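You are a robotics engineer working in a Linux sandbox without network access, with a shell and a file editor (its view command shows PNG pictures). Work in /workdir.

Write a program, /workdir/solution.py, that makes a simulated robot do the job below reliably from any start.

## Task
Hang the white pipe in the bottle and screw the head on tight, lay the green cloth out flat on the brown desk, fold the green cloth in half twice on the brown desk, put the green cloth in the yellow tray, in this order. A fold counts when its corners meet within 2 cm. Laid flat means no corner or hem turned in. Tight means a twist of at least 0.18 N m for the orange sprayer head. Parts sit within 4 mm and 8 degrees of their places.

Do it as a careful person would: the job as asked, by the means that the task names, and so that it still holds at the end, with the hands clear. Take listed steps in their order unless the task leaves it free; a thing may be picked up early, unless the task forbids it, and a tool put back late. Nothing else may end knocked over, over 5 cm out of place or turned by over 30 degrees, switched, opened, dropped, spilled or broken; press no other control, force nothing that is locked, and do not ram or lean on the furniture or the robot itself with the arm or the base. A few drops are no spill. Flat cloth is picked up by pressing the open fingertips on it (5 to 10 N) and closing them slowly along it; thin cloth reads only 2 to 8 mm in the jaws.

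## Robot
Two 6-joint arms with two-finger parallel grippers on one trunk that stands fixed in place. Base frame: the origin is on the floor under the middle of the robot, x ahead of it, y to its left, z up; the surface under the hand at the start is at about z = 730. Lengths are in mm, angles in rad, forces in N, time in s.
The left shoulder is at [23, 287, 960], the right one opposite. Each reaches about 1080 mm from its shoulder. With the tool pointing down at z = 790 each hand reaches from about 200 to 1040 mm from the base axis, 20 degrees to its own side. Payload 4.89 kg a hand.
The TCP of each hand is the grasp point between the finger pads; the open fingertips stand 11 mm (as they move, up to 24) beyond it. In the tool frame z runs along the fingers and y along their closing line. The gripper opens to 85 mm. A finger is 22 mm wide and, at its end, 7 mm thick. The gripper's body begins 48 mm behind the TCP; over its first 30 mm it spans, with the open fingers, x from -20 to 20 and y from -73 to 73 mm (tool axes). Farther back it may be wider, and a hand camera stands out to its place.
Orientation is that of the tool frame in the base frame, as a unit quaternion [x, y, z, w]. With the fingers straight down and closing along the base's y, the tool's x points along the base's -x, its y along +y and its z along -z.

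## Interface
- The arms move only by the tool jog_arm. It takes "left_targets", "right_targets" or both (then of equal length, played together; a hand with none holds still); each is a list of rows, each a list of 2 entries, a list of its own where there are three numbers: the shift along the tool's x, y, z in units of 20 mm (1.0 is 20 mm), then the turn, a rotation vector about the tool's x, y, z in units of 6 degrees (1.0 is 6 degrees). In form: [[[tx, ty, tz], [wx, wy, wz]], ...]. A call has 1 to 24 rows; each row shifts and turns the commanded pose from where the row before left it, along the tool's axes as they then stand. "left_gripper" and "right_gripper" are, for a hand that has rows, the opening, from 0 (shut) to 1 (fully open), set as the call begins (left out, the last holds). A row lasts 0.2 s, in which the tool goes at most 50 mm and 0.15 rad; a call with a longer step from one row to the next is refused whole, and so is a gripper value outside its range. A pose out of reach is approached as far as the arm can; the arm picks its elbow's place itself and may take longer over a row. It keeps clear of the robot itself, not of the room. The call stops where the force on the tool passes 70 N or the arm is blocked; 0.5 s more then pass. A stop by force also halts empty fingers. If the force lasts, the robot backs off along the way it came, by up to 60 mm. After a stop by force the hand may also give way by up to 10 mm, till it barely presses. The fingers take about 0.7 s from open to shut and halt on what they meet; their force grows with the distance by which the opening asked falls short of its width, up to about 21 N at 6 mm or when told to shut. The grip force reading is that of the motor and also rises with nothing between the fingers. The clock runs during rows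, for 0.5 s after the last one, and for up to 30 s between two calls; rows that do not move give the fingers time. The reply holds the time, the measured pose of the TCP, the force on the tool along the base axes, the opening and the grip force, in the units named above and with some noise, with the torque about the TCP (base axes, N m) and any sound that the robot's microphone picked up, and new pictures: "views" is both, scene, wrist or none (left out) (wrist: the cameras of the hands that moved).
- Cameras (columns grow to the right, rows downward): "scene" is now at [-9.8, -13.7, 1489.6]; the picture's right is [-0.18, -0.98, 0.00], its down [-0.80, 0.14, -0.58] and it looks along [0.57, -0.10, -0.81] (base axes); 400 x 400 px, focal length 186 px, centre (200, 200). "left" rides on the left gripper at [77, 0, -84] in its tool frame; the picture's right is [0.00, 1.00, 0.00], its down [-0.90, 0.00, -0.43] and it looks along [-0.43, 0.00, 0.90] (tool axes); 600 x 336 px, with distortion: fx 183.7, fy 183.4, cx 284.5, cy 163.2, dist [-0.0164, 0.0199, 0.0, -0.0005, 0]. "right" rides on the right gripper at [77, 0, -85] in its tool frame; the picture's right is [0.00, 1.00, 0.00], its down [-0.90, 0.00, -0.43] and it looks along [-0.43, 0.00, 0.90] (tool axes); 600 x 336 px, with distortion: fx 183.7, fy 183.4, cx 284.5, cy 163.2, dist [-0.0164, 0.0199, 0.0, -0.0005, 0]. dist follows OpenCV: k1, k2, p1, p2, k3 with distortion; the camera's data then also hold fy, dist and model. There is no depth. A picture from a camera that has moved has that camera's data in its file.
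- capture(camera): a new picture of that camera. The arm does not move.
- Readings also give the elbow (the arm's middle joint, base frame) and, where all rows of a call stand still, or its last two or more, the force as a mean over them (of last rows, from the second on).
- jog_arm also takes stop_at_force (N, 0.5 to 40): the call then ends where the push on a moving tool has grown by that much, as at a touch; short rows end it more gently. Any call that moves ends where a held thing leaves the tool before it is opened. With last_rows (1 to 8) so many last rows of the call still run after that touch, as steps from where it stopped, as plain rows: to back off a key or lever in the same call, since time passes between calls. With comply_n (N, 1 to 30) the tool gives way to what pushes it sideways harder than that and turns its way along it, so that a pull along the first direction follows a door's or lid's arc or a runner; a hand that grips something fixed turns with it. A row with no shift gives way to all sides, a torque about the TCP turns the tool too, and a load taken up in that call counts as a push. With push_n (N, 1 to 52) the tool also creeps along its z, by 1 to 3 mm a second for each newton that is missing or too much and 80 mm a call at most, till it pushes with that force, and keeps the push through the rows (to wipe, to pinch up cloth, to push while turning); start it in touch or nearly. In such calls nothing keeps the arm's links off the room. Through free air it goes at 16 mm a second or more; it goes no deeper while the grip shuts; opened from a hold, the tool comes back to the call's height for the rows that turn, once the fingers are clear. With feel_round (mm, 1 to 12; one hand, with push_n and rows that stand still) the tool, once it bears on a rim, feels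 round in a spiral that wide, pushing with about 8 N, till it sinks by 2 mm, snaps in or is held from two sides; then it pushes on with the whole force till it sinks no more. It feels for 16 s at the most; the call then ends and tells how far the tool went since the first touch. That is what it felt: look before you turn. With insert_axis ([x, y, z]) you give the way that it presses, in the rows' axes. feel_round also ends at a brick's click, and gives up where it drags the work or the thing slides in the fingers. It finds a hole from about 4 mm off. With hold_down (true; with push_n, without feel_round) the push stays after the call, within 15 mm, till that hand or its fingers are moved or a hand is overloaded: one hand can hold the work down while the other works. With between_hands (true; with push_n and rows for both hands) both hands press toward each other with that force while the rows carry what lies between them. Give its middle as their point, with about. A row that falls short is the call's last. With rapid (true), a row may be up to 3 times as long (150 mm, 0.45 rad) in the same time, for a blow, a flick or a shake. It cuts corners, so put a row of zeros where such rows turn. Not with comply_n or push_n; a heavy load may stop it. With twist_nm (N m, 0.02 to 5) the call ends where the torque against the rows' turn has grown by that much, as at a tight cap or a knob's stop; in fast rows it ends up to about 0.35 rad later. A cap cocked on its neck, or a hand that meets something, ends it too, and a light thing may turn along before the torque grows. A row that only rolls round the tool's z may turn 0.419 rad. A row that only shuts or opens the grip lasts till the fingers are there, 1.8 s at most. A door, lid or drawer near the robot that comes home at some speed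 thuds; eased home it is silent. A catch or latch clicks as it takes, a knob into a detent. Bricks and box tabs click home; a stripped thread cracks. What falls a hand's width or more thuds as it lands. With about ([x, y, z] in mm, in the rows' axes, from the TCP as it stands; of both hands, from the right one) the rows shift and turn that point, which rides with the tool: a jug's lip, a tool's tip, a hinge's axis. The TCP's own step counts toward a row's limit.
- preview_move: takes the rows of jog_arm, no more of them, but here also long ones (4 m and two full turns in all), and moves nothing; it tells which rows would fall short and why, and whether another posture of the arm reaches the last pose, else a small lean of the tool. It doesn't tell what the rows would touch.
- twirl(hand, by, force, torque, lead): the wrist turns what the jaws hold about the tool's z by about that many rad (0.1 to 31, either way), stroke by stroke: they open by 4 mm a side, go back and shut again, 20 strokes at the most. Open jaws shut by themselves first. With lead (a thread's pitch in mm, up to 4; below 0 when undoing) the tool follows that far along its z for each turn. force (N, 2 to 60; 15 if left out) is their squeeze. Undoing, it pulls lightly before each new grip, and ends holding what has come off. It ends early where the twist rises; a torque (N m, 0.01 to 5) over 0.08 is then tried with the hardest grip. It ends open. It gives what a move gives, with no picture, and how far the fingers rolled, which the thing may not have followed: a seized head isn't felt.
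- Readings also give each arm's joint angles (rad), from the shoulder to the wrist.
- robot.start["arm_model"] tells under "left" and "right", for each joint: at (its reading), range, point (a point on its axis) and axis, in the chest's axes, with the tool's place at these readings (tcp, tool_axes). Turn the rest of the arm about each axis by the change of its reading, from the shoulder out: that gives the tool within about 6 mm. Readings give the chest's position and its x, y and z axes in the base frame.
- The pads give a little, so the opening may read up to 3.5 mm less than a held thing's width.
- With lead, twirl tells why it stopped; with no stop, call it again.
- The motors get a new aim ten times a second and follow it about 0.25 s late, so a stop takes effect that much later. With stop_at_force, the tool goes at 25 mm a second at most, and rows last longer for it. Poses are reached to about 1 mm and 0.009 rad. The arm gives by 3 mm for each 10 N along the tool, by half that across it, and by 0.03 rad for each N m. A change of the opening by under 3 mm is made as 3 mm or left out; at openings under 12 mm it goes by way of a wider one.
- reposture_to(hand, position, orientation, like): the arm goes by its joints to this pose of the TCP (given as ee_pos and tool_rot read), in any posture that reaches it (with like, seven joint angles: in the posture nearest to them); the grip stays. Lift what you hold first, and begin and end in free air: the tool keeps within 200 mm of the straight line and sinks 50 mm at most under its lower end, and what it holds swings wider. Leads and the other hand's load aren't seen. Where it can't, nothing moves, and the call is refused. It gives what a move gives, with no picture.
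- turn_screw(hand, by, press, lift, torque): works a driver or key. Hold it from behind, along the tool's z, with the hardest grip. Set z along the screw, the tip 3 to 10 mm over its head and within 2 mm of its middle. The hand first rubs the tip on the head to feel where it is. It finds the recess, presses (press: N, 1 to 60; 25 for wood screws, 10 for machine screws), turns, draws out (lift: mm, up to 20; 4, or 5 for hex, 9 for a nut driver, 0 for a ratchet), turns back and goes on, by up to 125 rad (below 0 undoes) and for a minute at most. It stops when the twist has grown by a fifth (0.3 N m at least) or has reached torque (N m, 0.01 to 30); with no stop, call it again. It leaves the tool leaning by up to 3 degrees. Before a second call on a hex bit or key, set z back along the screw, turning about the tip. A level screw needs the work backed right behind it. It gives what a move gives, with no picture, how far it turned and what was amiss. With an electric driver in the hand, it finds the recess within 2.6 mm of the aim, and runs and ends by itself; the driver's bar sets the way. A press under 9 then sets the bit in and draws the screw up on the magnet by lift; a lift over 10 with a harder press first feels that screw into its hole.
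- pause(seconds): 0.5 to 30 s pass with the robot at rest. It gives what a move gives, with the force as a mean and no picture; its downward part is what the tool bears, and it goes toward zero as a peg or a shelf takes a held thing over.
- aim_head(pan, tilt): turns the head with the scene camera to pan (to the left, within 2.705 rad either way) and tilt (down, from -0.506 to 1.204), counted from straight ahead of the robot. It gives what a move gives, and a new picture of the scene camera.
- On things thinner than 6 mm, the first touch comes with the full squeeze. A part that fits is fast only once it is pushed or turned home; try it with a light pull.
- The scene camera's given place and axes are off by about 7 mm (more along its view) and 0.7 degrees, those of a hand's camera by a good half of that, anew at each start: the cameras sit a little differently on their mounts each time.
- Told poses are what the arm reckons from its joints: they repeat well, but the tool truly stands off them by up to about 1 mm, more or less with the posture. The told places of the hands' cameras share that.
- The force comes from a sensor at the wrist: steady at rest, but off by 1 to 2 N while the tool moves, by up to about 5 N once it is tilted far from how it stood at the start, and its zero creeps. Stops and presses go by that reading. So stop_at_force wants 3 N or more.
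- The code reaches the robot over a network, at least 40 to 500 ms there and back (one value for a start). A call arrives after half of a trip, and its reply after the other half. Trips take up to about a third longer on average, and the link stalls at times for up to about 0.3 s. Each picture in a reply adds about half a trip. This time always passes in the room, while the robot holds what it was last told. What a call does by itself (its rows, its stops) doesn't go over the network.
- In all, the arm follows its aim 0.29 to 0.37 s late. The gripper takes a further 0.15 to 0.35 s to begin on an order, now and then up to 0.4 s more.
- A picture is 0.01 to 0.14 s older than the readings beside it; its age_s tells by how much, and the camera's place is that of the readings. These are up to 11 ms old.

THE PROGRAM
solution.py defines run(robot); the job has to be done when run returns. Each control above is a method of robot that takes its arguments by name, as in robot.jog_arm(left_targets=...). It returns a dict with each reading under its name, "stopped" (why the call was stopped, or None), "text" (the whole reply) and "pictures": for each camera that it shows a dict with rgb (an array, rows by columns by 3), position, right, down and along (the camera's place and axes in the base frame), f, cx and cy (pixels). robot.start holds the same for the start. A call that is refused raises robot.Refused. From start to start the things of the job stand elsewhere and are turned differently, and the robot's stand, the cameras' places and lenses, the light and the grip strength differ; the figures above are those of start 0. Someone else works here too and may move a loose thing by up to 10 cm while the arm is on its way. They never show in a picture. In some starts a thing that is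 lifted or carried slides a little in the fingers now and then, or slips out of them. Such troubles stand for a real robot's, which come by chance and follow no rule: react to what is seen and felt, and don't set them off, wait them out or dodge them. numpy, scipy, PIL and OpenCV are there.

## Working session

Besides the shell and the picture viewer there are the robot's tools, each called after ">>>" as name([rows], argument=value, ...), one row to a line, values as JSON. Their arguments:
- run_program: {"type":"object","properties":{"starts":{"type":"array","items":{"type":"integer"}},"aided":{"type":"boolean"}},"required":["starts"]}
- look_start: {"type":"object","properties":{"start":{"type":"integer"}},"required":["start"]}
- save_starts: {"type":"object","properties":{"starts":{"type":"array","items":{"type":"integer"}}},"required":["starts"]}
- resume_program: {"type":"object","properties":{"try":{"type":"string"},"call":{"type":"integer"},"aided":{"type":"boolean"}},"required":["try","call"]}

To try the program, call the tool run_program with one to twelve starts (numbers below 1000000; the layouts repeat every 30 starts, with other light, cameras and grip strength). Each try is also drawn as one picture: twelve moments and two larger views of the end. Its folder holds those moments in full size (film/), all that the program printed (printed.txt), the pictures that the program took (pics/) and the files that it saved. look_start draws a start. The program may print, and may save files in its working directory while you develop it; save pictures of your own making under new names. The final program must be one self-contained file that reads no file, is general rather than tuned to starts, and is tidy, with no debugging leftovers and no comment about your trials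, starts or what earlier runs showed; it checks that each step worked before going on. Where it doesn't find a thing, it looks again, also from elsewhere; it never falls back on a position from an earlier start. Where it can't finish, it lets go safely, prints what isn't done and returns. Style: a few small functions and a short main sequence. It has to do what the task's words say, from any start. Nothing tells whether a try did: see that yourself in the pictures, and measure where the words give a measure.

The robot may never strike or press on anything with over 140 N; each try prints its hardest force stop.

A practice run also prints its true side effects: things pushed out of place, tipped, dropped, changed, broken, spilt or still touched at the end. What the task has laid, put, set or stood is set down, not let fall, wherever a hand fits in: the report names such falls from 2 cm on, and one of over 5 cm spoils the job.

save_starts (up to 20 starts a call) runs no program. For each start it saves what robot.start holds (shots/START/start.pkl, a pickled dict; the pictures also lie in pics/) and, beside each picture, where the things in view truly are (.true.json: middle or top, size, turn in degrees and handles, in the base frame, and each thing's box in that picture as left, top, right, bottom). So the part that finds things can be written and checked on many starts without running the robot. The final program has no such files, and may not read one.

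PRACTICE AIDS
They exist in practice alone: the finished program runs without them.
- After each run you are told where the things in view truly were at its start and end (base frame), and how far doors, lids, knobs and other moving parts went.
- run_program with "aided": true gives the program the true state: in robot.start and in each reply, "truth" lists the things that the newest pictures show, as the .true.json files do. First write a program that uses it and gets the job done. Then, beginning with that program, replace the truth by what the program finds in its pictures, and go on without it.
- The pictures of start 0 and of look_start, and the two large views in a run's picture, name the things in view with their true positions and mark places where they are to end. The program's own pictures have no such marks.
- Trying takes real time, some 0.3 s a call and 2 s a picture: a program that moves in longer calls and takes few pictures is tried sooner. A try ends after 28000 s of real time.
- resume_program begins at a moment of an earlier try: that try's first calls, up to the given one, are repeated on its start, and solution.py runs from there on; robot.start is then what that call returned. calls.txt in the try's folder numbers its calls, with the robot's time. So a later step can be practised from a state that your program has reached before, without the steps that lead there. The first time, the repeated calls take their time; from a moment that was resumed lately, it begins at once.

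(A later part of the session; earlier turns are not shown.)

>>> run_program(starts=[234,235,236,237,238,239,240,241,242,243,244,245], aided=true)

```text
start 234: the program ran to its end; ended at 635 s after 307 calls; force stops 0; side effects: none; picture: runs/051_start234/film.png
truly, at the start (base frame, mm): small bottle middle [522.0, -429.0, 809.0], turned 164.0 degrees; suction pipe middle [673.0, -415.0, 741.0], turned 164.0 degrees; orange sprayer head middle [564.0, -337.0, 764.0], turned 164.0 degrees; green cloth middle [652.0, 204.0, 752.0], its own corners [[683.0, 202.0, 751.0], [711.0, 114.0, 745.0], [642.0, 115.0, 731.0], [665.0, 306.0, 732.0]], 20% lying open; brown desk top [663.0, -45.0, 730.0], turned -90.0 degrees; round tray top [614.0, -397.0, 734.0], turned 164.0 degrees; yellow tray middle [614.0, -397.0, 756.0], turned 164.0 degrees
truly, at the end (base frame, mm): small bottle middle [522.0, -425.0, 809.0], turned 164.0 degrees; suction pipe middle [522.0, -425.0, 823.0], turned -68.0 degrees; orange sprayer head middle [509.0, -417.0, 902.0], turned -33.0 degrees; green cloth middle [652.0, -394.0, 738.0], its own corners [[608.0, -303.0, 741.0], [613.0, -300.0, 735.0], [595.0, -326.0, 743.0], [592.0, -320.0, 742.0]], 29% lying open; brown desk top [663.0, -45.0, 730.0], turned -90.0 degrees; round tray top [615.0, -395.0, 734.0], turned 164.0 degrees

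start 235: the program ran to its end; ended at 695 s after 329 calls; force stops 0; side effects: none; picture: runs/051_start235/film.png
truly, at the start (base frame, mm): small bottle middle [685.0, -259.0, 809.0], turned 67.0 degrees; suction pipe middle [680.0, -410.0, 741.0], turned 67.0 degrees; orange sprayer head middle [771.0, -312.0, 764.0], turned 67.0 degrees; green cloth middle [691.0, 235.0, 750.0], its own corners [[717.0, 223.0, 731.0], [741.0, 152.0, 739.0], [628.0, 176.0, 768.0], [738.0, 340.0, 732.0]], 24% lying open; brown desk top [663.0, -95.0, 730.0], turned -90.0 degrees; round tray top [705.0, -354.0, 734.0], turned 67.0 degrees; yellow tray middle [705.0, -354.0, 756.0], turned 67.0 degrees
truly, at the end (base frame, mm): small bottle middle [682.0, -265.0, 809.0], turned 67.0 degrees; orange sprayer head middle [697.0, -270.0, 902.0], turned 163.0 degrees; green cloth middle [701.0, -394.0, 738.0], its own corners [[792.0, -350.0, 737.0], [793.0, -350.0, 735.0], [778.0, -355.0, 751.0], [779.0, -348.0, 753.0]], 27% lying open; brown desk top [663.0, -95.0, 730.0], turned -90.0 degrees; round tray top [702.0, -361.0, 734.0], turned 66.0 degrees

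start 236: the program ran to its end; ended at 779 s after 365 calls; force stops 0; side effects: none; picture: runs/051_start236/film.png
truly, at the start (base frame, mm): small bottle middle [621.0, -312.0, 809.0], turned 75.0 degrees; suction pipe middle [637.0, -462.0, 741.0], turned 75.0 degrees; orange sprayer head middle [714.0, -352.0, 764.0], turned 75.0 degrees; green cloth middle [582.0, 201.0, 751.0], its own corners [[613.0, 199.0, 731.0], [635.0, 123.0, 746.0], [521.0, 176.0, 751.0], [625.0, 304.0, 732.0]], 22% lying open; brown desk top [613.0, -45.0, 730.0], turned -90.0 degrees; round tray top [654.0, -403.0, 734.0], turned 75.0 degrees; yellow tray middle [654.0, -403.0, 756.0], turned 75.0 degrees
truly, at the end (base frame, mm): small bottle middle [624.0, -311.0, 809.0], turned 71.0 degrees; orange sprayer head middle [638.0, -317.0, 902.0], turned 159.0 degrees; green cloth middle [647.0, -443.0, 738.0], its own corners [[733.0, -402.0, 736.0], [734.0, -404.0, 735.0], [728.0, -387.0, 740.0], [733.0, -385.0, 738.0]], 27% lying open; brown desk top [613.0, -45.0, 730.0], turned -90.0 degrees; round tray top [653.0, -404.0, 734.0], turned 72.0 degrees

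start 237: the program ran to its end; ended at 597 s after 297 calls; force stops 0; side effects: none; picture: runs/051_start237/film.png
truly, at the start (base frame, mm): small bottle middle [666.0, -413.0, 809.0], turned -56.0 degrees; suction pipe middle [543.0, -325.0, 741.0], turned -56.0 degrees; orange sprayer head middle [574.0, -455.0, 764.0], turned -56.0 degrees; green cloth middle [584.0, 170.0, 751.0], its own corners [[626.0, 156.0, 735.0], [579.0, 81.0, 747.0], [527.0, 170.0, 744.0], [654.0, 249.0, 732.0]], 21% lying open; brown desk top [663.0, -145.0, 730.0], turned -90.0 degrees; round tray top [576.0, -377.0, 734.0], turned -56.0 degrees; yellow tray middle [576.0, -377.0, 756.0], turned -56.0 degrees
truly, at the end (base frame, mm): small bottle middle [668.0, -412.0, 809.0], turned -53.0 degrees; orange sprayer head middle [681.0, -419.0, 902.0], turned 152.0 degrees; green cloth middle [549.0, -357.0, 738.0], its own corners [[527.0, -452.0, 737.0], [526.0, -453.0, 735.0], [544.0, -453.0, 744.0], [539.0, -458.0, 742.0]], 27% lying open; brown desk top [663.0, -145.0, 730.0], turned -90.0 degrees; round tray top [576.0, -377.0, 734.0], turned -55.0 degrees

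start 238: the program ran to its end; ended at 690 s after 312 calls; force stops 0; side effects: none; picture: runs/051_start238/film.png
truly, at the start (base frame, mm): small bottle middle [531.0, -231.0, 809.0], turned 96.0 degrees; suction pipe middle [600.0, -365.0, 741.0], turned 96.0 degrees; orange sprayer head middle [633.0, -235.0, 764.0], turned 96.0 degrees; green cloth middle [624.0, 182.0, 755.0], its own corners [[667.0, 183.0, 735.0], [684.0, 107.0, 739.0], [577.0, 127.0, 801.0], [651.0, 282.0, 740.0]], 20% lying open; brown desk top [713.0, -95.0, 730.0], turned -90.0 degrees; round tray top [595.0, -304.0, 734.0], turned 96.0 degrees; yellow tray middle [595.0, -304.0, 756.0], turned 96.0 degrees
truly, at the end (base frame, mm): small bottle middle [533.0, -229.0, 809.0], turned 99.0 degrees; orange sprayer head middle [548.0, -234.0, 902.0], turned 164.0 degrees; green cloth middle [605.0, -341.0, 739.0], its own corners [[687.0, -294.0, 741.0], [689.0, -295.0, 740.0], [678.0, -276.0, 739.0], [684.0, -276.0, 735.0]], 27% lying open; brown desk top [713.0, -95.0, 730.0], turned -90.0 degrees; round tray top [596.0, -304.0, 734.0], turned 96.0 degrees; yellow tray middle [596.0, -304.0, 756.0], turned 96.0 degrees

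start 239: the program ran to its end; ended at 793 s after 330 calls; force stops 3, the hardest at 75 N; side effects: none; picture: runs/051_start239/film.png
truly, at the start (base frame, mm): small bottle middle [647.0, -321.0, 809.0], turned -171.0 degrees; suction pipe middle [778.0, -245.0, 741.0], turned -171.0 degrees; orange sprayer head middle [646.0, -220.0, 764.0], turned -171.0 degrees; green cloth middle [563.0, 337.0, 750.0], its own corners [[594.0, 313.0, 731.0], [555.0, 226.0, 743.0], [533.0, 284.0, 733.0], [634.0, 406.0, 732.0]], 20% lying open; brown desk top [613.0, 5.0, 730.0], turned -90.0 degrees; round tray top [717.0, -254.0, 734.0], turned -171.0 degrees; yellow tray middle [717.0, -254.0, 756.0], turned -171.0 degrees
truly, at the end (base frame, mm): small bottle middle [736.0, -270.0, 763.0], turned -26.0 degrees; suction pipe middle [741.0, -257.0, 760.0], turned 168.0 degrees; orange sprayer head middle [779.0, -187.0, 748.0], turned 162.0 degrees; green cloth middle [651.0, -288.0, 744.0], its own corners [[695.0, -221.0, 742.0], [700.0, -229.0, 746.0], [710.0, -214.0, 735.0], [711.0, -217.0, 738.0]], 17% lying open; brown desk top [613.0, 5.0, 730.0], turned -90.0 degrees; round tray top [718.0, -252.0, 734.0], turned -169.0 degrees

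start 240: the program ran to its end; ended at 651 s after 294 calls; force stops 0; side effects: none; picture: runs/051_start240/film.png
truly, at the start (base frame, mm): small bottle middle [513.0, -252.0, 809.0], turned 88.0 degrees; suction pipe middle [563.0, -395.0, 741.0], turned 88.0 degrees; orange sprayer head middle [613.0, -270.0, 764.0], turned 88.0 degrees; green cloth middle [594.0, 196.0, 753.0], its own corners [[619.0, 189.0, 734.0], [629.0, 97.0, 747.0], [576.0, 127.0, 737.0], [641.0, 296.0, 732.0]], 19% lying open; brown desk top [613.0, -95.0, 730.0], turned -90.0 degrees; round tray top [566.0, -333.0, 734.0], turned 88.0 degrees; yellow tray middle [566.0, -333.0, 756.0], turned 88.0 degrees
truly, at the end (base frame, mm): small bottle middle [514.0, -252.0, 809.0], turned 87.0 degrees; orange sprayer head middle [528.0, -257.0, 902.0], turned 162.0 degrees; green cloth middle [573.0, -368.0, 741.0], its own corners [[647.0, -304.0, 737.0], [646.0, -303.0, 735.0], [640.0, -307.0, 746.0], [646.0, -304.0, 742.0]], 25% lying open; brown desk top [613.0, -95.0, 730.0], turned -90.0 degrees; round tray top [566.0, -332.0, 734.0], turned 88.0 degrees; yellow tray middle [566.0, -332.0, 756.0], turned 88.0 degrees

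start 241: the program ran to its end; ended at 669 s after 336 calls; force stops 0; side effects: none; picture: runs/051_start241/film.png
truly, at the start (base frame, mm): small bottle middle [596.0, -223.0, 809.0], turned 64.0 degrees; suction pipe middle [582.0, -373.0, 741.0], turned 64.0 degrees; orange sprayer head middle [679.0, -281.0, 764.0], turned 64.0 degrees; green cloth middle [634.0, 144.0, 752.0], its own corners [[660.0, 129.0, 731.0], [658.0, 44.0, 746.0], [577.0, 119.0, 761.0], [695.0, 241.0, 732.0]], 22% lying open; brown desk top [713.0, -145.0, 730.0], turned -90.0 degrees; round tray top [610.0, -319.0, 734.0], turned 64.0 degrees; yellow tray middle [610.0, -319.0, 756.0], turned 64.0 degrees
truly, at the end (base frame, mm): small bottle middle [600.0, -223.0, 809.0], turned 62.0 degrees; orange sprayer head middle [614.0, -229.0, 902.0], turned 158.0 degrees; green cloth middle [601.0, -354.0, 738.0], its own corners [[695.0, -321.0, 739.0], [696.0, -322.0, 735.0], [687.0, -314.0, 741.0], [693.0, -314.0, 739.0]], 28% lying open; brown desk top [713.0, -145.0, 730.0], turned -90.0 degrees; round tray top [612.0, -319.0, 734.0], turned 63.0 degrees; yellow tray middle [612.0, -319.0, 756.0], turned 63.0 degrees

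start 242: the program ran to its end; ended at 646 s after 307 calls; force stops 0; side effects: none; picture: runs/051_start242/film.png
truly, at the start (base frame, mm): small bottle middle [401.0, -266.0, 809.0], turned 163.0 degrees; suction pipe middle [552.0, -256.0, 741.0], turned 163.0 degrees; orange sprayer head middle [446.0, -175.0, 764.0], turned 163.0 degrees; green cloth middle [540.0, 185.0, 749.0], its own corners [[590.0, 203.0, 732.0], [637.0, 119.0, 758.0], [498.0, 191.0, 731.0], [552.0, 293.0, 738.0]], 27% lying open; brown desk top [613.0, -45.0, 730.0], turned -90.0 degrees; round tray top [494.0, -237.0, 734.0], turned 163.0 degrees; yellow tray middle [494.0, -237.0, 756.0], turned 163.0 degrees
truly, at the end (base frame, mm): small bottle middle [400.0, -263.0, 809.0], turned 158.0 degrees; suction pipe middle [401.0, -263.0, 823.0], turned -68.0 degrees; orange sprayer head middle [416.0, -266.0, 902.0], turned 169.0 degrees; green cloth middle [524.0, -239.0, 737.0], its own corners [[470.0, -159.0, 741.0], [472.0, -161.0, 743.0], [482.0, -144.0, 736.0], [480.0, -146.0, 737.0]], 28% lying open; brown desk top [613.0, -45.0, 730.0], turned -90.0 degrees; round tray top [494.0, -236.0, 734.0], turned 161.0 degrees; yellow tray middle [494.0, -236.0, 756.0], turned 161.0 degrees

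start 243: the program ran to its end; ended at 640 s after 290 calls; force stops 0; side effects: none; picture: runs/051_start243/film.png
truly, at the start (base frame, mm): small bottle middle [558.0, -317.0, 809.0], turned 136.0 degrees; suction pipe middle [698.0, -376.0, 741.0], turned 136.0 degrees; orange sprayer head middle [638.0, -255.0, 764.0], turned 136.0 degrees; green cloth middle [583.0, 212.0, 752.0], its own corners [[627.0, 195.0, 731.0], [616.0, 111.0, 741.0], [529.0, 259.0, 733.0], [650.0, 283.0, 731.0]], 23% lying open; brown desk top [663.0, -95.0, 730.0], turned -90.0 degrees; round tray top [654.0, -333.0, 734.0], turned 136.0 degrees; yellow tray middle [654.0, -333.0, 756.0], turned 136.0 degrees
truly, at the end (base frame, mm): small bottle middle [561.0, -319.0, 809.0], turned 136.0 degrees; orange sprayer head middle [547.0, -311.0, 902.0], turned -27.0 degrees; green cloth middle [688.0, -348.0, 738.0], its own corners [[679.0, -251.0, 746.0], [685.0, -249.0, 735.0], [671.0, -258.0, 745.0], [677.0, -253.0, 746.0]], 27% lying open; brown desk top [663.0, -95.0, 730.0], turned -90.0 degrees; round tray top [656.0, -333.0, 734.0], turned 138.0 degrees

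start 244: the program ran to its end; ended at 714 s after 312 calls; force stops 0; side effects: none; picture: runs/051_start244/film.png
truly, at the start (base frame, mm): small bottle middle [617.0, -131.0, 809.0], turned 142.0 degrees; suction pipe middle [762.0, -175.0, 741.0], turned 142.0 degrees; orange sprayer head middle [690.0, -62.0, 764.0], turned 142.0 degrees; green cloth middle [713.0, 280.0, 752.0], its own corners [[749.0, 276.0, 732.0], [725.0, 177.0, 756.0], [671.0, 238.0, 731.0], [751.0, 386.0, 732.0]], 20% lying open; brown desk top [713.0, 5.0, 730.0], turned -90.0 degrees; round tray top [714.0, -137.0, 734.0], turned 142.0 degrees; yellow tray middle [714.0, -137.0, 756.0], turned 142.0 degrees
truly, at the end (base frame, mm): small bottle middle [618.0, -131.0, 809.0], turned 142.0 degrees; orange sprayer head middle [604.0, -124.0, 902.0], turned -25.0 degrees; green cloth middle [759.0, -148.0, 741.0], its own corners [[749.0, -51.0, 736.0], [760.0, -53.0, 735.0], [723.0, -58.0, 735.0], [736.0, -51.0, 738.0]], 29% lying open; brown desk top [713.0, 5.0, 730.0], turned -90.0 degrees; round tray top [715.0, -134.0, 734.0], turned 143.0 degrees

start 245: the program ran to its end; ended at 682 s after 332 calls; force stops 0; side effects: none; picture: runs/051_start245/film.png
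truly, at the start (base frame, mm): small bottle middle [686.0, -351.0, 809.0], turned -155.0 degrees; suction pipe middle [792.0, -242.0, 741.0], turned -155.0 degrees; orange sprayer head middle [658.0, -254.0, 764.0], turned -155.0 degrees; green cloth middle [691.0, 148.0, 754.0], its own corners [[717.0, 157.0, 735.0], [756.0, 76.0, 739.0], [649.0, 139.0, 787.0], [696.0, 270.0, 731.0]], 23% lying open; brown desk top [713.0, -145.0, 730.0], turned -90.0 degrees; round tray top [736.0, -267.0, 734.0], turned -155.0 degrees
truly, at the end (base frame, mm): small bottle middle [691.0, -354.0, 809.0], turned -153.0 degrees; orange sprayer head middle [678.0, -345.0, 902.0], turned -36.0 degrees; green cloth middle [762.0, -237.0, 738.0], its own corners [[671.0, -203.0, 737.0], [670.0, -202.0, 735.0], [668.0, -218.0, 740.0], [662.0, -216.0, 738.0]], 28% lying open; brown desk top [713.0, -145.0, 730.0], turned -90.0 degrees; round tray top [737.0, -266.0, 734.0], turned -153.0 degrees
```

```bash
cd /workdir/dev; python3 s.py 051 f; echo; python3 s.py 051 b; echo; python3 s.py 051 c | sed 's/|#.*//' | cut -c1-700
```

```text
234: |#213 p2.5,3.2 S273 F0 6/7 F1 6/9 [137x307 g16] over18 23/-14 21/-6 err 2,-2 -1,-1 s 23/-14 21/-6 > 28/-1 22/1 w2.9 bite20 arc max22 2/-4/4 -2/-1/2 -1/3/24 1/2/18 t35 F2 max8 1/-2/3 -4/0/1 1/2/8 2/0/6 t15 P max9 1/-2/3 -4/0/1 2/1/8 1/0/7 t15 [138x128 g8] 88:-1/0 83:127/-1 K1/1 moved max9 t15 over-287 h3.14 -1,1 run11 moved max19 t14 over27 h1.07 1,0 t95/4 rim 14 [-65.0, 251.0] t93/4 moved max19 t14 over26 h1.08 0,-1 s 30/-7 21/-14 29/3 31/2 > 30/15 24/11 28/18 29/17 w4.3 slant0 V1 air max16 t448 down max16 t63 T max31 6/9/10 10/11/5 -7/-13/13 -9/-8/12 t23 [130x149 g12] t93/4 rim 14 [116.0, -374.0] t82/7 END max32 t23 t635
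235: |#225 p2.9,2.9 S282 F0 1/8 F1 8/13 [138x310 g17] over16 11/-13 19/-2 err 2,2 -3,1 s 11/-13 19/-2 > 19/-4 19/0 w2.3 bite16 arc max31 2/-2/9 3/0/1 -10/0/29 3/2/18 t33 F2 max17 0/-3/2 0/1/1 -3/1/18 2/0/12 t18 P max17 0/-2/2 1/0/1 -3/1/18 2/0/12 t18 [138x126 g8] 88:0/-1 83:128/-2 K3/1 moved max17 t18 over-290 h3.11 -2,4 run18 moved max27 t15 over27 h1.05 5,-1 t-53/28 t92/2 rim 14 [-36.0, 247.0] t-46/27 t91/3 moved max27 t15 over27 h1.06 5,-1 s 30/-7 26/-12 28/15 32/7 > 30/15 29/14 22/28 27/24 w4.4 slant0 V1 air max12 t454 down max12 t66 T max23 6/0/7 7/1/5 -7/-3/22 -6/2/23 t23 [136x137 g13] t-60/30 t86/1 rim 14 [207.0, -329.0] t33/10 t93/2 END max22 t23 t694
236: |#262 p2.4,2.9 S274 F0 4/5 F1 4/9 [140x314 g8] over20 20/-9 23/-1 err -1,0 0,-3 s 20/-9 23/-1 > 23/-1 23/-2 w2.4 bite17 arc max25 -5/-5/5 -8/-3/3 6/7/20 8/1/18 t33 F2 max18 -6/-3/3 -9/-1/2 7/4/4 8/0/3 t19 P max18 -6/-2/3 -9/0/2 7/4/4 8/0/3 t19 [141x126 g7] 87:-9/3 79:119/0 K-6/-1 moved max18 t19 over-299 h3.12 -2,-6 run24 moved max17 t20 over25 h1.06 -3,0 t12/20 t91/4 rim 13.90 [-48.0, 254.0] t13/19 t90/3 moved max17 t20 over26 h1.04 -3,1 s 24/0 20/-1 25/2 29/1 > 23/13 20/10 24/15 29/15 w3.6 slant0 V1 air max19 t447 down max20 t64 T max19 1/-7/6 2/-9/5 -4/6/10 1/9/8 t26 [142x131 g16] t6/21 t87/2 rim 13.90 [154.0, -375.0] t90/3 END max19 t26 t779
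237: |#205 p2.4,2.8 S282 F0 2/4 F1 3/13 [138x312 g15] over18 13/-12 20/0 err 0,2 -1,0 s 13/-12 20/0 > 21/-4 20/1 w2.4 bite16 arc max33 -1/-7/3 -1/-3/1 -3/4/33 6/5/23 t36 F2 max16 -5/-3/3 -6/0/1 5/3/12 6/0/9 t19 P max16 -5/-3/3 -6/0/1 5/3/12 6/-1/6 t19 [136x126 g7] 87:-14/0 83:116/-4 K-9/0 moved max16 t19 over-303 h3.14 -2,-4 run31 moved max21 t19 over29 h1.06 -2,2 t85/6 rim 14 [8.0, 252.0] t90/4 moved max21 t19 over28 h1.05 -4,0 s 26/-6 23/-6 28/10 32/6 > 27/12 24/10 26/21 30/16 w4.0 slant0 V0 air max19 t449 down max20 t56 T max20 -7/2/7 -8/1/5 10/1/14 5/-4/12 t24 [139x129 g15] t96/4 rim 14 [79.0, -355.0] t96/3 END max20 t24 t596
238: |#220 p2.3,2.3 S282 F0 5/8 F1 6/14 [140x312 g10] over18 21/-9 22/5 err 1,-4 -1,-1 s 21/-9 22/5 > 25/1 21/7 w2.7 bite15 arc max27 -5/-5/6 -8/-1/2 3/3/27 10/4/9 t35 F2 max19 -7/-4/3 -10/0/1 8/2/5 8/0/1 t19 P max18 -7/-3/3 -9/0/1 8/2/4 8/0/1 t19 [136x127 g8] 88:-12/3 84:116/2 K-9/4 moved max18 t19 over-304 h3.14 0,-4 run33 moved max18 t19 over27 h1.04 -4,0 t97/1 rim 14.10 [-67.0, 250.0] t96/2 moved max18 t19 over27 h1.05 -4,0 s 27/1 22/0 30/3 29/-5 > 26/13 21/10 29/15 31/13 w3.4 slant-0.30 V0 air max18 t450 down max19 t56 T max21 2/-8/11 4/-9/11 -6/8/10 0/8/5 t41 [141x129 g11] t96/1 rim 14.10 [98.0, -279.0] t97/0 END max21 t40 t689
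239: |#214 p2.8,2.8 S282 F0 2/3 F1 3/13 [140x311 g11] over16 14/-12 18/1 err 4,0 0,-2 s 14/-12 18/1 > 21/-4 19/2 w2.4 bite13 arc max17 0/-2/3 0/0/1 0/0/18 1/1/14 t36 F2 max9 -1/-1/3 -1/1/1 1/0/9 0/0/8 t18 P max8 -1/0/2 -1/2/1 1/0/8 0/0/6 t18 [138x128 g7] 85:-1/-6 82:128/-3 K0/-4 moved max8 t18 over-291 h3.05 -3,0 run23 moved max13 t16 over27 h1.04 1,-1 t34/14 t19/37 t97/1 rim 14 [-66.0, 249.0] t-15/24 t79/31 HIT#278 HIT#279 rim 47.20 [20.0, 22.0] t28/15 t24/33 t95/1 moved max13 t16 over25 h1.04 0,-3 s 28/-4 26/-5 31/7 31/5 > 28/14 25/12 29/20 29/18 w4.0 slant0 V0 air max9 t450 HIT#307 down max9 t182 T max21 -8/0/12 -4/-9/16 5/5/5 6/3/9 t47 [68x136 g34] t99/1 rim 14 [220.0, -228.0] t97/1 END max21 t46 t793
240: |#202 p2.9,2.3 S282 F0 3/9 F1 10/15 [138x315 g10] over18 11/-13 17/1 err 3,2 -3,0 s 11/-13 17/1 > 18/-4 17/1 w2.3 bite13 arc max26 1/-1/8 1/2/1 -6/0/26 2/0/16 t29 F2 max15 0/-2/2 0/3/1 0/0/16 1/-2/10 t16 P max15 0/-1/2 0/3/1 0/1/16 1/-2/10 t16 [138x128 g7] 88:-1/-2 83:128/0 K1/-3 moved max15 t16 over-293 h3.10 -5,2 run19 moved max19 t15 over23 h1.04 4,-1 t93/1 rim 14 [-65.0, 241.0] t96/1 moved max19 t15 over24 h1.03 4,0 s 26/-2 22/-4 24/15 29/9 > 26/13 22/11 20/25 25/21 w4.0 slant-0.14 V1 air max8 t446 down max8 t63 T max13 1/0/7 1/1/5 -4/-2/16 1/0/12 t32 [140x129 g14] t96/1 rim 14 [68.0, -308.0] t95/1 END max13 t31 t650
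241: |#232 p3.0,2.2 S282 F0 5/11 F1 9/11 [140x312 g10] over18 21/-9 19/0 err 0,-2 -3,-2 s 21/-9 19/0 > 24/2 19/1 w2.2 bite15 arc max20 -1/-5/7 -3/-1/1 1/5/20 3/2/16 t31 F2 max9 -2/-3/4 -3/0/1 3/2/7 2/0/6 t16 P max9 -2/-3/4 -3/0/1 3/2/7 2/0/5 t16 [139x126 g7] 89:-3/2 83:127/3 K0/2 moved max9 t16 over-293 h3.12 -2,0 run19 moved max20 t17 over27 h1.07 0,1 t-17/25 t95/2 rim 14.10 [-29.0, 251.0] t35/14 t93/3 moved max20 t17 over27 h1.08 2,1 s 29/-1 20/-14 27/4 29/2 > 28/14 24/10 27/16 28/15 w4.1 slant0 V1 air max9 t450 down max9 t65 T max12 2/-3/9 2/-4/5 -5/3/11 0/3/9 t24 [139x130 g9] t25/16 t91/3 rim 14.10 [113.0, -291.0] t-20/24 t94/1 END max13 t24 t668
242: |#215 p2.9,2.3 S282 F0 3/6 F1 3/7 [138x307 g14] over16 16/-4 20/-9 err 1,-3 1,0 s 16/-4 20/-9 > 18/4 23/-1 w2.3 bite18 arc max19 1/1/12 -2/3/19 0/-2/1 2/-1/2 t30 F2 max9 1/1/4 0/1/10 -1/-1/1 1/0/2 t14 P max9 1/1/4 0/1/10 -1/-1/1 1/0/2 t14 [137x127 g7] 89:0/-4 82:129/-5 K2/-3 moved max9 t14 over-290 h3.14 -2,3 run13 moved max14 t14 over27 h1.07 3,0 t90/1 rim 14 [-64.0, 249.0] t90/1 moved max14 t14 over28 h1.08 5,0 s 29/0 28/7 28/-7 29/-5 > 27/16 26/19 28/13 29/15 w3.9 slant0 V1 air max13 t446 down max13 t65 T max20 -6/-6/12 -3/-7/13 5/8/6 3/6/7 t20 [128x148 g9] t89/2 rim 14 [-4.0, -214.0] t89/0 END max20 t20 t646
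243: |#196 p2.4,2.9 S274 F0 9/25 F1 11/25 [138x308 g14] over16 23/-5 15/2 err 0,-4 -11,-8 s 23/-5 15/2 > 24/4 15/2 w2.4 bite18 arc max28 6/-4/11 -12/10/1 4/-1/21 2/-3/16 t30 F2 max26 5/-3/8 -13/12/1 5/-3/10 2/-5/9 t15 P max26 6/-3/7 -13/12/1 5/-3/9 2/-4/9 t15 [138x127 g6] 89:0/0 84:130/0 K3/1 moved max26 t15 over-288 h3.12 -5,-1 run13 moved max26 t15 over27 h1.07 1,3 t88/0 rim 13.90 [-66.0, 249.0] t90/1 moved max26 t15 over26 h1.07 1,2 s 30/1 9/-13 29/3 29/2 > 27/18 6/5 27/20 27/18 w4.3 slant0 V0 air max23 t446 down max24 t54 T max19 1/1/16 7/4/5 -7/-4/15 -1/0/17 t21 [127x141 g9] t90/1 rim 13.90 [160.0, -310.0] t88/1 END max19 t21 t640
244: |#219 p2.8,2.8 S282 F0 9/10 F1 8/13 [137x313 g10] over16 23/-9 18/3 err 0,-4 0,-4 s 23/-9 18/3 > 27/0 18/3 w2.4 bite11 arc max30 -4/-3/2 -11/-3/1 7/3/24 8/2/14 t32 F2 max24 -5/-2/2 -12/-1/1 10/2/7 7/0/3 t20 P max24 -5/-2/2 -12/-1/1 10/2/7 7/0/2 t20 [140x128 g7] 88:-11/0 84:118/-3 K-8/-1 moved max24 t20 over-306 h3.14 -1,-7 run31 moved max25 t21 over23 h1.07 -7,0 t95/3 rim 14 [-66.0, 247.0] t95/2 moved max25 t21 over24 h1.07 -6,0 s 23/-2 19/-3 27/7 28/1 > 23/11 19/8 26/14 28/12 w3.2 slant0 V0 air max31 t448 down max31 t51 T max37 6/2/6 18/0/5 -18/-4/6 -6/2/8 t37 [132x150 g26] t95/1 rim 14 [220.0, -114.0] t97/2 END max37 t36 t714
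245: |#212 p2.9,2.3 S282 F0 4/5 F1 5/12 [137x309 g16] over16 17/-10 19/2 err 1,-1 0,-1 s 17/-10 19/2 > 22/-2 20/3 w2.3 bite16 arc max22 -3/-5/2 -6/0/1 3/2/21 6/4/17 t35 F2 max15 -4/-3/3 -7/1/1 4/0/10 6/0/8 t20 P max14 -3/-2/3 -6/2/1 4/0/9 6/0/7 t20 [139x127 g10] 88:-10/-2 81:119/-2 K-6/0 moved max14 t20 over-300 h3.12 0,-3 run30 moved max17 t21 over27 h1.01 0,0 t13/20 t-4/26 t98/4 rim 14 [-63.0, 250.0] t14/18 t-3/25 t93/1 moved max17 t21 over28 h0.99 -1,0 s 28/-6 22/-5 31/8 33/6 > 28/14 22/11 29/20 31/19 w4.0 slant0 V0 air max17 t450 down max17 t59 T max15 3/7/7 1/7/5 0/-8/10 -5/-6/8 t27 [131x141 g14] t12/18 t-2/26 t91/1 rim 14 [240.0, -247.0] t8/20 t-8/26 t12/20 t96/2 END max16 t27 t682

234: t97/4 b89/3 rim 14 [-50.0, 124.0] t95/4 b95/4 b98/3 p100/4 p93/7 b100/3 pd22/2.1 pd29/-0.2 seat 13.71 True b100/3 b100/2 h72/3 h100/2 b100/2 touch 50.80 T 0.23 T 0.28 T 0.31 top 46.80 t93/4 t241
235: t95/3 b96/1 rim 14 [-175.0, 82.0] t97/3 b100/1 b100/1 p67/3 p52/4 p36/184 p100/4 p49/43 missed 30.80#42 p100/4 p55/43 b100/1 b100/1 b99/1 pd28/0.2 seat 17.78 True b100/0 b100/2 h85/3 h90/1 b100/1 touch 56.50 felt 50.30 True T 0.10 T 0.26 T 0.43 top 47 t-75/33 t81/1 t314
236: t90/2 b99/2 HIT#8 HIT#9 rim 13.90 [-111.0, 127.0] t90/2 b100/2 b100/2 p93/2 p92/2 b100/2 pd27/-0.7 seat 13.88 True b100/2 b100/1 h89/2 h100/1 b100/2 touch 51 T 0.19 T 0.08 T 0.22 T 0.38 top 46.80 t11/20 t90/4 t247
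237: t95/3 b44/291 b42/393 b93/3 rim 14 [-90.0, 104.0] t96/4 b100/1 b96/3 p67/89 p100/3 p96/4 b100/2 pd27/0.2 seat 17.28 True b100/1 b93/3 h100/2 h99/0 b97/2 touch 51.60 T 0.11 T 0.31 top 46.90 t82/6 t246
238: t97/1 b80/1 rim 14.10 [-34.0, 29.0] t98/1 b99/3 b99/1 p80/2 p94/4 b99/1 pd27/-0.2 seat 17.48 True b100/3 b98/1 h88/1 h56/2 b100/3 touch 51.40 T 0.27 T 0.47 top 47.10 t97/1 t252
239: t97/0 b96/1 rim 14 [-157.0, -21.0] t95/1 b94/1 b91/1 p100/1 p100/2 b98/1 pd27/1.1 seat 15.08 True b100/1 b99/1 h73/2 h100/1 b100/2 touch 52.10 T 0.38 top 46.60 t-16/24 t78/30 t282
240: t94/1 b99/2 rim 14 [-5.0, 58.0] t95/0 b97/2 b100/2 p98/1 p83/2 b100/2 b100/2 b99/2 pd27/0.2 seat 25.97 True b93/2 b94/1 h86/0 h94/2 b100/2 touch 51.30 T 0.07 T 0.11 T 0.39 top 46.10 t80/3 t271
241: t93/2 b84/2 rim 14.10 [-85.0, 42.0] t92/1 b99/1 b100/1 p59/2 p61/4 p37/177 p100/2 p59/11 b100/1 pd29/2.5 pd27/0.2 seat 14.43 True b100/1 b100/1 h88/1 h96/1 b100/1 touch 51.40 T 0.06 T 0.25 T 0.22 T 0.28 T 0.34 top 46.60 t-23/26 t95/2 t255
242: t92/2 b71/2 b99/1 rim 14 [67.0, -37.0] t90/1 b100/3 b100/0 p100/2 p90/6 b90/1 pd27/0.7 seat 13.38 True b100/3 b100/0 h100/2 h100/2 b100/2 touch 54.20 T 0.15 T 0.27 T 0.42 top 46.60 t90/1 t263
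243: t85/1 b89/2 rim 13.90 [-95.0, 59.0] t87/1 b98/3 b100/2 p100/1 p94/5 b100/1 pd27/0.7 seat 16.48 True b100/3 b100/2 h80/1 h100/2 b100/3 touch 50.90 T 0.28 T 0.19 T 0.18 T 0.45 top 47.20 t89/0 t259
244: t96/2 b91/1 rim 14 [-156.0, -137.0] t93/3 b100/0 b98/2 p100/2 p97/2 b96/1 pd30/-4.8 pd28/1.1 seat 21.99 True b100/0 b100/2 h67/2 h100/1 b100/2 touch 51.90 T 0.10 T 0.32 top 47.20 t93/3 t265
245: t95/2 b93/2 rim 14 [-176.0, -7.0] t93/2 b99/0 b99/2 p100/1 p98/3 b96/2 pd27/-2.1 pd27/-3.9 pd24/1.1 seat 14.72 True b100/0 b100/2 h33/2 h89/1 h100/2 b100/2 touch 50.90 T 0.29 T 0.34 top 46.70 t9/20 t-9/27 t97/3 t272

234: 126 edge 0 clean p2.5 hem p4.3 S319 B1 p2.9 S304 B0 p4.0 S196 [308x271 g24 a87] o94 [311x271 g13 a92] o99 fits 78 74 85 67 sides 272 280 316 288 true 258 268 312 306 400 411 z 3 1 1 17 fits 82 74 86 77 sides 273 280 315 299 true 263 268 312 306 404 411 z 1 1 1 16 
235: 153 edge 1 clean p2.3 hk1/5 hem p2.9 S344 B1 p2.3 S282 [267x309 g11 a90] o98 [274x310 g14 a93] o99 fits 75 82 76 86 sides 282 281 303 311 true 267 269 310 310 413 405 z 1 14 9 3 fits 81 84 83 86 sides 282 281 306 311 true 271 271 310 311 415 408 z 1 11 5 3 
236: 126 edge -1 clean p3.1 hem p4.8 S327 hem p3.6 S310 hem p1.6 S351 hem p4.0 S311 [184x367 g110 a42] o48 p2.4 p2.4 S280 [268x310 g11 a91] o98 [273x310 g12 a93] o100 fits 77 86 74 82 sides 283 285 304 305 true 271 272 312 305 410 411 z 1 1 1 8 fits 80 85 78 81 sides 280 284 305 304 true 270 273 312 307 411 412 z 1 1 1 12 
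237: 131 edge -1 clean p2.4 hk1/11 hem p2.4 S343 B1 p2.4 S286 [272x310 g15 a92] o98 [274x310 g14 a93] o99 fits 77 83 71 85 sides 283 282 305 312 true 271 272 310 310 413 410 z 1 5 1 3 fits 80 83 82 86 sides 281 279 310 313 true 271 275 311 310 414 412 z 1 5 1 3 
238: 123 edge -1 unclean clean p9.5 hk1/12 hem p3.0 S303 B1 p2.7 S264 [260x302 g33 a78] o84 [260x302 g33 a78] o84 p2.3 p2.3 S280 [272x310 g12 a93] o100 [275x307 g10 a93] o100 fits 85 80 82 75 sides 281 285 312 306 true 274 273 315 311 411 419 z 7 1 6 1 fits 83 83 83 80 sides 281 285 312 306 true 273 275 315 311 411 420 z 7 1 5 1 
239: 123 edge -2 clean p2.4 B1 p2.8 S324 hk0/10 hk1/5 hem p2.8 S342 B1 p2.4 S280 [272x312 g14 a92] o98 [274x310 g13 a93] o100 fits 74 85 76 87 sides 284 282 307 312 true 271 272 309 311 413 410 z 1 4 1 2 fits 80 86 80 86 sides 282 281 309 312 true 272 273 310 311 413 412 z 1 4 1 2 
240: 130 edge 0 clean p2.3 hk1/9 hem p2.3 S329 B1 p3.2 S282 [270x310 g14 a91] o95 [276x308 g12 a93] o98 fits 77 84 67 84 sides 282 281 303 315 true 272 270 306 309 413 406 z 1 9 8 6 fits 80 84 77 84 sides 282 280 304 314 true 273 271 307 310 413 408 z 1 8 4 6 
241: 140 edge 1 clean p2.2 B0 p3.0 S286 B1 p2.2 S269 [268x304 g55 a80] o86 [268x304 g55 a80] o86 p3.0 p1.9 S280 [271x308 g11 a92] o99 [274x308 g8 a94] o99 fits 80 76 85 71 sides 282 282 312 305 true 270 270 313 304 404 415 z 1 1 1 19 fits 81 78 85 82 sides 282 281 312 308 true 270 273 313 309 409 415 z 1 1 1 10 
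242: 134 edge 1 unclean clean p2.3 hk0/8 hem p2.3 S344 B0 p2.3 REACH#184 S208 [308x272 g18 a90] o96 [314x270 g12 a93] o99 fits 87 85 74 69 sides 281 276 306 314 true 273 266 313 312 412 413 z 1 4 1 1 fits 87 85 80 71 sides 280 274 309 314 true 273 267 313 314 413 414 z 1 4 1 1 
243: 124 edge 1 clean p2.4 hk1/9 hk0/3 hem p2.9 S317 B1 p3.1 S284 [271x310 g14 a92] o98 [273x307 g12 a92] o99 fits 67 86 73 79 sides 283 279 302 313 true 271 261 299 306 395 411 z 1 1 13 12 fits 77 86 78 70 sides 283 280 304 299 true 274 264 302 306 397 415 z 1 1 10 12 
244: 126 edge -1 clean p2.4 hk1/8 hem p3.6 S260 B1 p2.4 S273 [272x304 g48 a87] o92 [272x304 g48 a87] o92 p2.0 p2.8 S242 [309x271 g19 a92] o98 [310x274 g12 a93] o99 fits 81 73 82 85 sides 277 280 309 311 true 271 272 312 312 408 418 z 7 1 1 4 fits 84 78 84 85 sides 277 280 307 312 true 273 272 312 313 411 418 z 3 1 1 4 
245: 138 edge -1 clean p2.3 hk1/8 hem p2.3 S333 B1 p2.3 S283 [261x313 g16 a88] o93 [276x310 g14 a93] o100 fits 76 84 75 86 sides 282 282 310 310 true 270 272 313 308 413 410 z 2 7 1 2 fits 81 85 78 86 sides 280 281 312 309 true 272 273 313 308 415 411 z 1 6 1 2 
```

View /workdir/runs/051_start239/film.png

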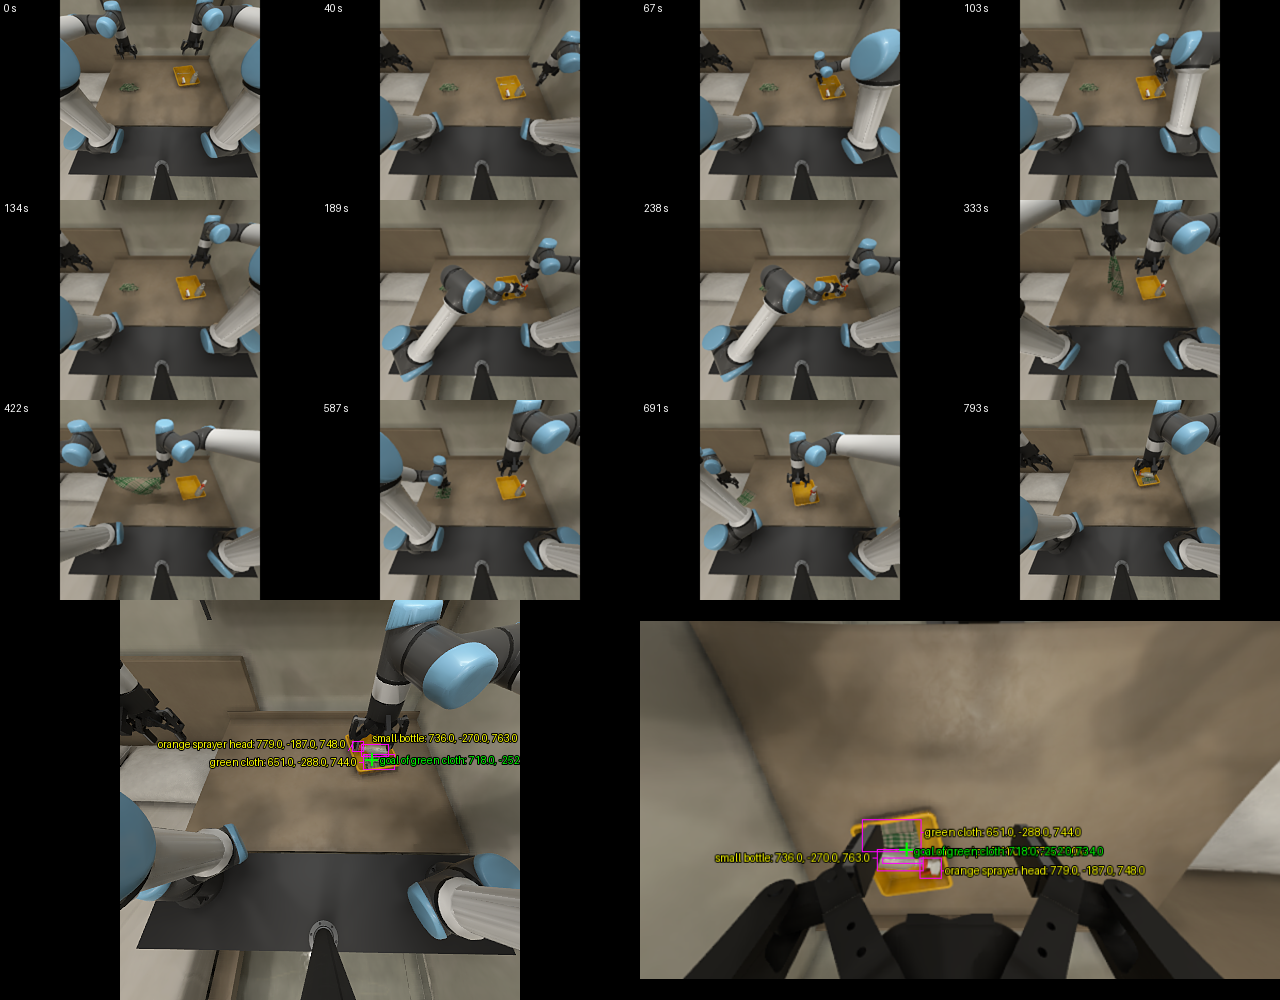

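```bash
cd /workdir/dev; sed -n '/^#262 /,/^#312 /p' /workdir/runs/051_start239/log.txt | grep -v '^      = cloth' | cut -c1-260; grep -B1 -A6 'HIT\|its limit\|blocked' /workdir/runs/051_start236/log.txt | cut -c1-260 | head -30
```

```text
#262 capture right sightings<put_in_tray<put_away_cloth
! t97/1
#263 t644 fly<slide<put_in_tray {'right_gripper': 0.52} r [689.0, -251.5, 835.8] F[1, -1, 0] Tz0.01 w44.0 g0
#264 t646 fly<slide<put_in_tray  r [689.2, -251.5, 834.6] F[1, -1, 0] Tz0.02 w44.0 g0
#265 t648 slide<put_in_tray<put_away_cloth {'stop_at_force': 5} r [687.9, -251.0, 790.3] F[1, -1, 0] Tz0.01 w44.0 g0
#266 t651 grip<slide<put_in_tray {'right_gripper': 0.0} r [687.7, -251.0, 790.4] F[1, 0, -1] Tz-0.04 w14.0 g33
      = bottle [495, -345, 809] y-173 t0 pipe [494, -345, 823] y-70 t0 head [482, -336, 902] y-37 t0 tray [562, -273, 756] y-170 t0
#267 t656 slide<put_in_tray<put_away_cloth  r [627.6, -19.6, 790.5] F[0, -3, 3] Tz0.19 w14.0 g34
      = bottle [436, -117, 809] y-172 t0 pipe [435, -117, 823] y-69 t0 head [423, -108, 902] y-36 t0 tray [502, -44, 756] y-169 t0
#268 t658 slide<put_in_tray<put_away_cloth  r [622.6, -1.0, 790.5] F[1, -2, 2] Tz0.14 w14.0 g34
      = bottle [431, -98, 809] y-172 t0 pipe [430, -98, 823] y-69 t0 head [418, -89, 902] y-36 t0 tray [497, -25, 756] y-169 t0
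! rim 14.00 [-66.0, 249.0]
#269 t660 let_go<slide<put_in_tray {'right_gripper': 0.47} r [623.6, -0.8, 789.4] F[0, -1, -1] Tz0.01 w40.0 g0
#270 t662 let_go<slide<put_in_tray  r [623.3, -0.9, 880.0] F[0, -1, -2] Tz-0.01 w40.0 g0
#271 t663 fly<sightings<slide  r [623.3, -0.8, 983.6] F[0, 0, -2] Tz0.00 w40.0 g0
#272 t666 fly<sightings<slide {'right_gripper': 1.0} r [514.8, -24.3, 992.7] F[1, 0, -1] Tz0.02 w85.2 g0
#273 t668 fly<sightings<slide  r [513.9, -24.3, 992.7] F[0, 0, -2] Tz0.01 w85.2 g0
#274 capture right sightings<slide<put_in_tray
! t-15/24
#275 t670 fly<sightings<slide {'right_gripper': 1.0} r [403.3, 45.4, 992.0] F[0, -1, -2] Tz-0.01 w85.2 g0
#276 t672 fly<sightings<slide  r [404.4, 45.5, 992.0] F[0, 0, -1] Tz0.01 w85.2 g0
#277 capture right sightings<slide<put_in_tray
! t79/31
#278 t677 fly<slide<put_in_tray {'right_gripper': 0.52} r [378.2, -105.0, 915.0] F[0, -1, 4] Tz0.00 w44.4 g0 stopped in row 17 (right hand): the force on the tool passed its limit at 70 N (the readings are from after the stop); the commanded pose is now the me
      = bottle [432, -97, 809] y-173 t1 pipe [431, -97, 823] y-70 t1 head [420, -86, 902] y-36 t1
#279 t679 fly<slide<put_in_tray  r [382.2, -102.8, 905.4] F[0, 0, 3] Tz-0.01 w44.4 g1 stopped in row 3 (right hand): the force on the tool passed its limit at 72 N (the readings are from after the stop); the commanded pose is now the measured one
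      = bottle [434, -93, 810] y-173 t4 pipe [434, -92, 824] y-69 t4 head [425, -78, 903] y-36 t4
#280 t680 slide<put_in_tray<put_away_cloth {'stop_at_force': 5} r [382.1, -102.7, 905.8] F[1, 0, 1] Tz0.00 w47.2 g0 stopped in row 2 (right hand): the force on the tool changed by as much as was asked; the commanded pose now lies on the row's line, as far alon
      = head [425, -77, 903] y-36 t4
! rim 47.20 [20.0, 22.0]
#281 t682 let_go<slide<put_in_tray {'right_gripper': 0.47} r [382.2, -102.3, 907.1] F[1, 0, 2] Tz0.00 w40.4 g0
      = bottle [433, -93, 810] y-173 t4 pipe [433, -92, 824] y-69 t4 head [423, -78, 903] y-36 t4
#282 t684 let_go<slide<put_in_tray  r [382.0, -102.3, 996.2] F[1, 0, 0] Tz-0.02 w40.4 g0
      = bottle [430, -97, 809] y-175 t0 pipe [430, -98, 823] y-72 t0 head [418, -88, 902] y-39 t0
#283 t687 fly<sightings<slide {'right_gripper': 1.0} r [500.3, -43.8, 991.4] F[0, -1, -2] Tz0.00 w85.2 g0
      = pipe [430, -97, 823] y-72 t0
#284 t689 fly<sightings<slide  r [500.1, -43.7, 992.6] F[0, -1, -1] Tz0.00 w85.2 g0
#285 capture right sightings<slide<put_in_tray
! t28/15
#286 t691 fly<sightings<slide {'right_gripper': 1.0} r [390.7, 26.6, 992.3] F[1, 0, -1] Tz0.02 w85.2 g0
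#287 t693 fly<sightings<slide  r [390.8, 26.4, 992.3] F[1, 0, -2] Tz0.02 w85.2 g0
#288 capture right sightings<slide<put_in_tray
! t24/33
#289 t696 fly<sightings<slide {'right_gripper': 1.0} r [588.8, -114.5, 993.3] F[0, 0, -1] Tz0.01 w85.2 g0
#290 t697 fly<sightings<slide  r [590.8, -113.5, 992.7] F[0, 0, -1] Tz0.04 w85.2 g0
#291 capture right sightings<slide<put_in_tray
! t95/1
#292 t701 put_in_tray<put_away_cloth  r [378.1, -400.3, 1198.5] F[0, 0, -2] Tz-0.01 w85.2 g0
#293 t703 survey<put_in_tray<put_away_cloth {'left_gripper': 1.0} l [481.2, 601.0, 862.5] F[0, 0, 1] Tz-0.02 w85.2 g0
#294 capture left survey<put_in_tray<put_away_cloth
! moved max13 t16
! over25 h1.04 0,-3
#295 t709 clamp<put_in_tray<put_away_cloth {'left_gripper': 0.66} l [415.3, 662.6, 838.4] F[2, -1, -2] Tz-0.12 w56.4 g0
#296 t711 clamp<put_in_tray<put_away_cloth {'left_gripper': 0.66} l [409.9, 667.9, 835.8] F[1, 0, -1] Tz-0.02 w56.4 g0
#297 t712 settle<clamp<put_in_tray  l [410.2, 668.5, 737.2] F[2, -1, -2] Tz-0.08 w56.4 g0
#298 t714 settle<clamp<put_in_tray  l [410.2, 668.4, 737.4] F[2, 0, -1] Tz-0.08 w56.4 g0
#299 t717 clamp<put_in_tray<put_away_cloth {'stop_at_force': 5} l [422.9, 620.6, 736.3] F[2, 0, -1] Tz-0.13 w56.4 g0
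! s 28/-4 26/-5 31/7 31/5
#300 t719 clamp<put_in_tray<put_away_cloth {'stop_at_force': 8} l [423.1, 619.4, 767.1] F[2, 0, -2] Tz-0.10 w56.4 g0
! > 28/14 25/12 29/20 29/18
#301 t722 grip<clamp<put_in_tray {'left_gripper': 0.0} l [422.9, 619.3, 767.0] F[2, 0, -2] Tz-0.13 w4.0 g34
! w4.0
! slant0.00 V0
#302 t728 put_in_tray<put_away_cloth  l [461.1, 469.4, 1154.3] F[1, 0, 0] Tz0.04 w4.0 g34
#303 t734 put_in_tray<put_away_cloth  l [439.2, -27.7, 1180.0] F[0, 0, 0] Tz0.03 w4.0 g34
#304 t735 put_in_tray<put_away_cloth  l [436.5, -70.3, 1180.0] F[0, 1, 0] Tz0.03 w4.0 g34
#305 capture left put_in_tray<put_away_cloth
! air max9 t450
#306 t742 put_in_tray<put_away_cloth  l [408.2, -111.9, 928.7] F[0, 0, 0] Tz0.05 w4.0 g34
      = bottle [431, -97, 809] y-175 t0 head [419, -87, 902] y-39 t0 cloth [[404, -109, 927], [404, -110, 926], [412, -113, 927], [409, -111, 928]] 0.12 top 928
#307 t744 put_in_tray<put_away_cloth  l [445.9, -65.4, 913.0] F[0, 0, 0] Tz0.01 w4.0 g34 stopped in row 8 (left hand): the force on the tool passed its limit at 75 N (the readings are from after the stop); the commanded pose is now the measured one
      = bottle [457, -47, 802] y177 t47 pipe [461, -37, 812] y-60 t47 head [475, 22, 864] y-34 t47 cloth [[441, -62, 912], [442, -64, 910], [450, -66, 911], [447, -65, 912]] 0.17 top 912
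! down max9 t182
#308 t746 unclamp<put_in_tray<put_away_cloth {'left_gripper': 0.28} l [446.2, -65.5, 924.5] F[0, 0, 0] Tz0.01 w24.0 g0
      = bottle [517, -44, 763] y-27 t99 pipe [521, -31, 760] y167 t99 head [560, 38, 748] y162 t99 tray [498, -25, 756] y-169 t0 cloth [[477, 5, 742], [481, -4, 746], [491, 11, 735], [492, 9, 739]] 0.17 top 777
#309 t748 withdraw<unclamp<put_in_tray  l [450.8, -57.7, 973.9] F[0, 0, 0] Tz-0.01 w24.0 g0
#310 t749 put_in_tray<put_away_cloth  l [450.5, -57.3, 1003.8] F[0, 0, 0] Tz-0.02 w24.0 g0
#311 t751 survey<put_in_tray<put_away_cloth {'left_gripper': 1.0} l [556.4, -25.5, 982.6] F[0, 0, 1] Tz0.00 w84.8 g0
#312 capture left survey<put_in_tray<put_away_cloth
! b99/2
#8 t12 fly<slide {'right_gripper': 0.52} r [578.9, -516.2, 931.3] F[0, 0, 1] Tz-0.02 w43.9 g0 the right forearm leant on something, up to 33 N stopped in row 10 (right hand): the arm was blocked; the commanded pose is now the measured one
#9 t13 fly<slide  r [579.2, -515.7, 904.3] F[0, 0, 0] Tz-0.02 w43.9 g0 the right forearm leant on something, up to 30 N stopped in row 3 (right hand): the arm was blocked; the commanded pose is now the measured one
#10 t19 slide {'stop_at_force': 5} r [579.3, -517.1, 790.6] F[0, 0, 1] Tz-0.01 w43.9 g0 the right forearm leant on something, up to 22 N
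#11 t21 grip<slide {'right_gripper': 0.0} r [579.6, -515.3, 790.2] F[-1, -1, 1] Tz-0.02 w13.9 g41 the right forearm leant on something, up to 26 N
      = bottle [621, -311, 809] y75 t0 pipe [638, -462, 741] y75 t86 head [714, -351, 764] y75 t0 tray [654, -403, 757] y75 t0
#12 t25 slide  r [469.4, -392.5, 790.1] F[1, -1, 4] Tz-0.20 w13.9 g41 the right forearm leant on something, up to 26 N
      = bottle [514, -189, 809] y74 t0 pipe [528, -340, 741] y74 t86 head [607, -230, 764] y74 t0 tray [546, -281, 756] y74 t0
! rim 13.90 [-111.0, 127.0]
```

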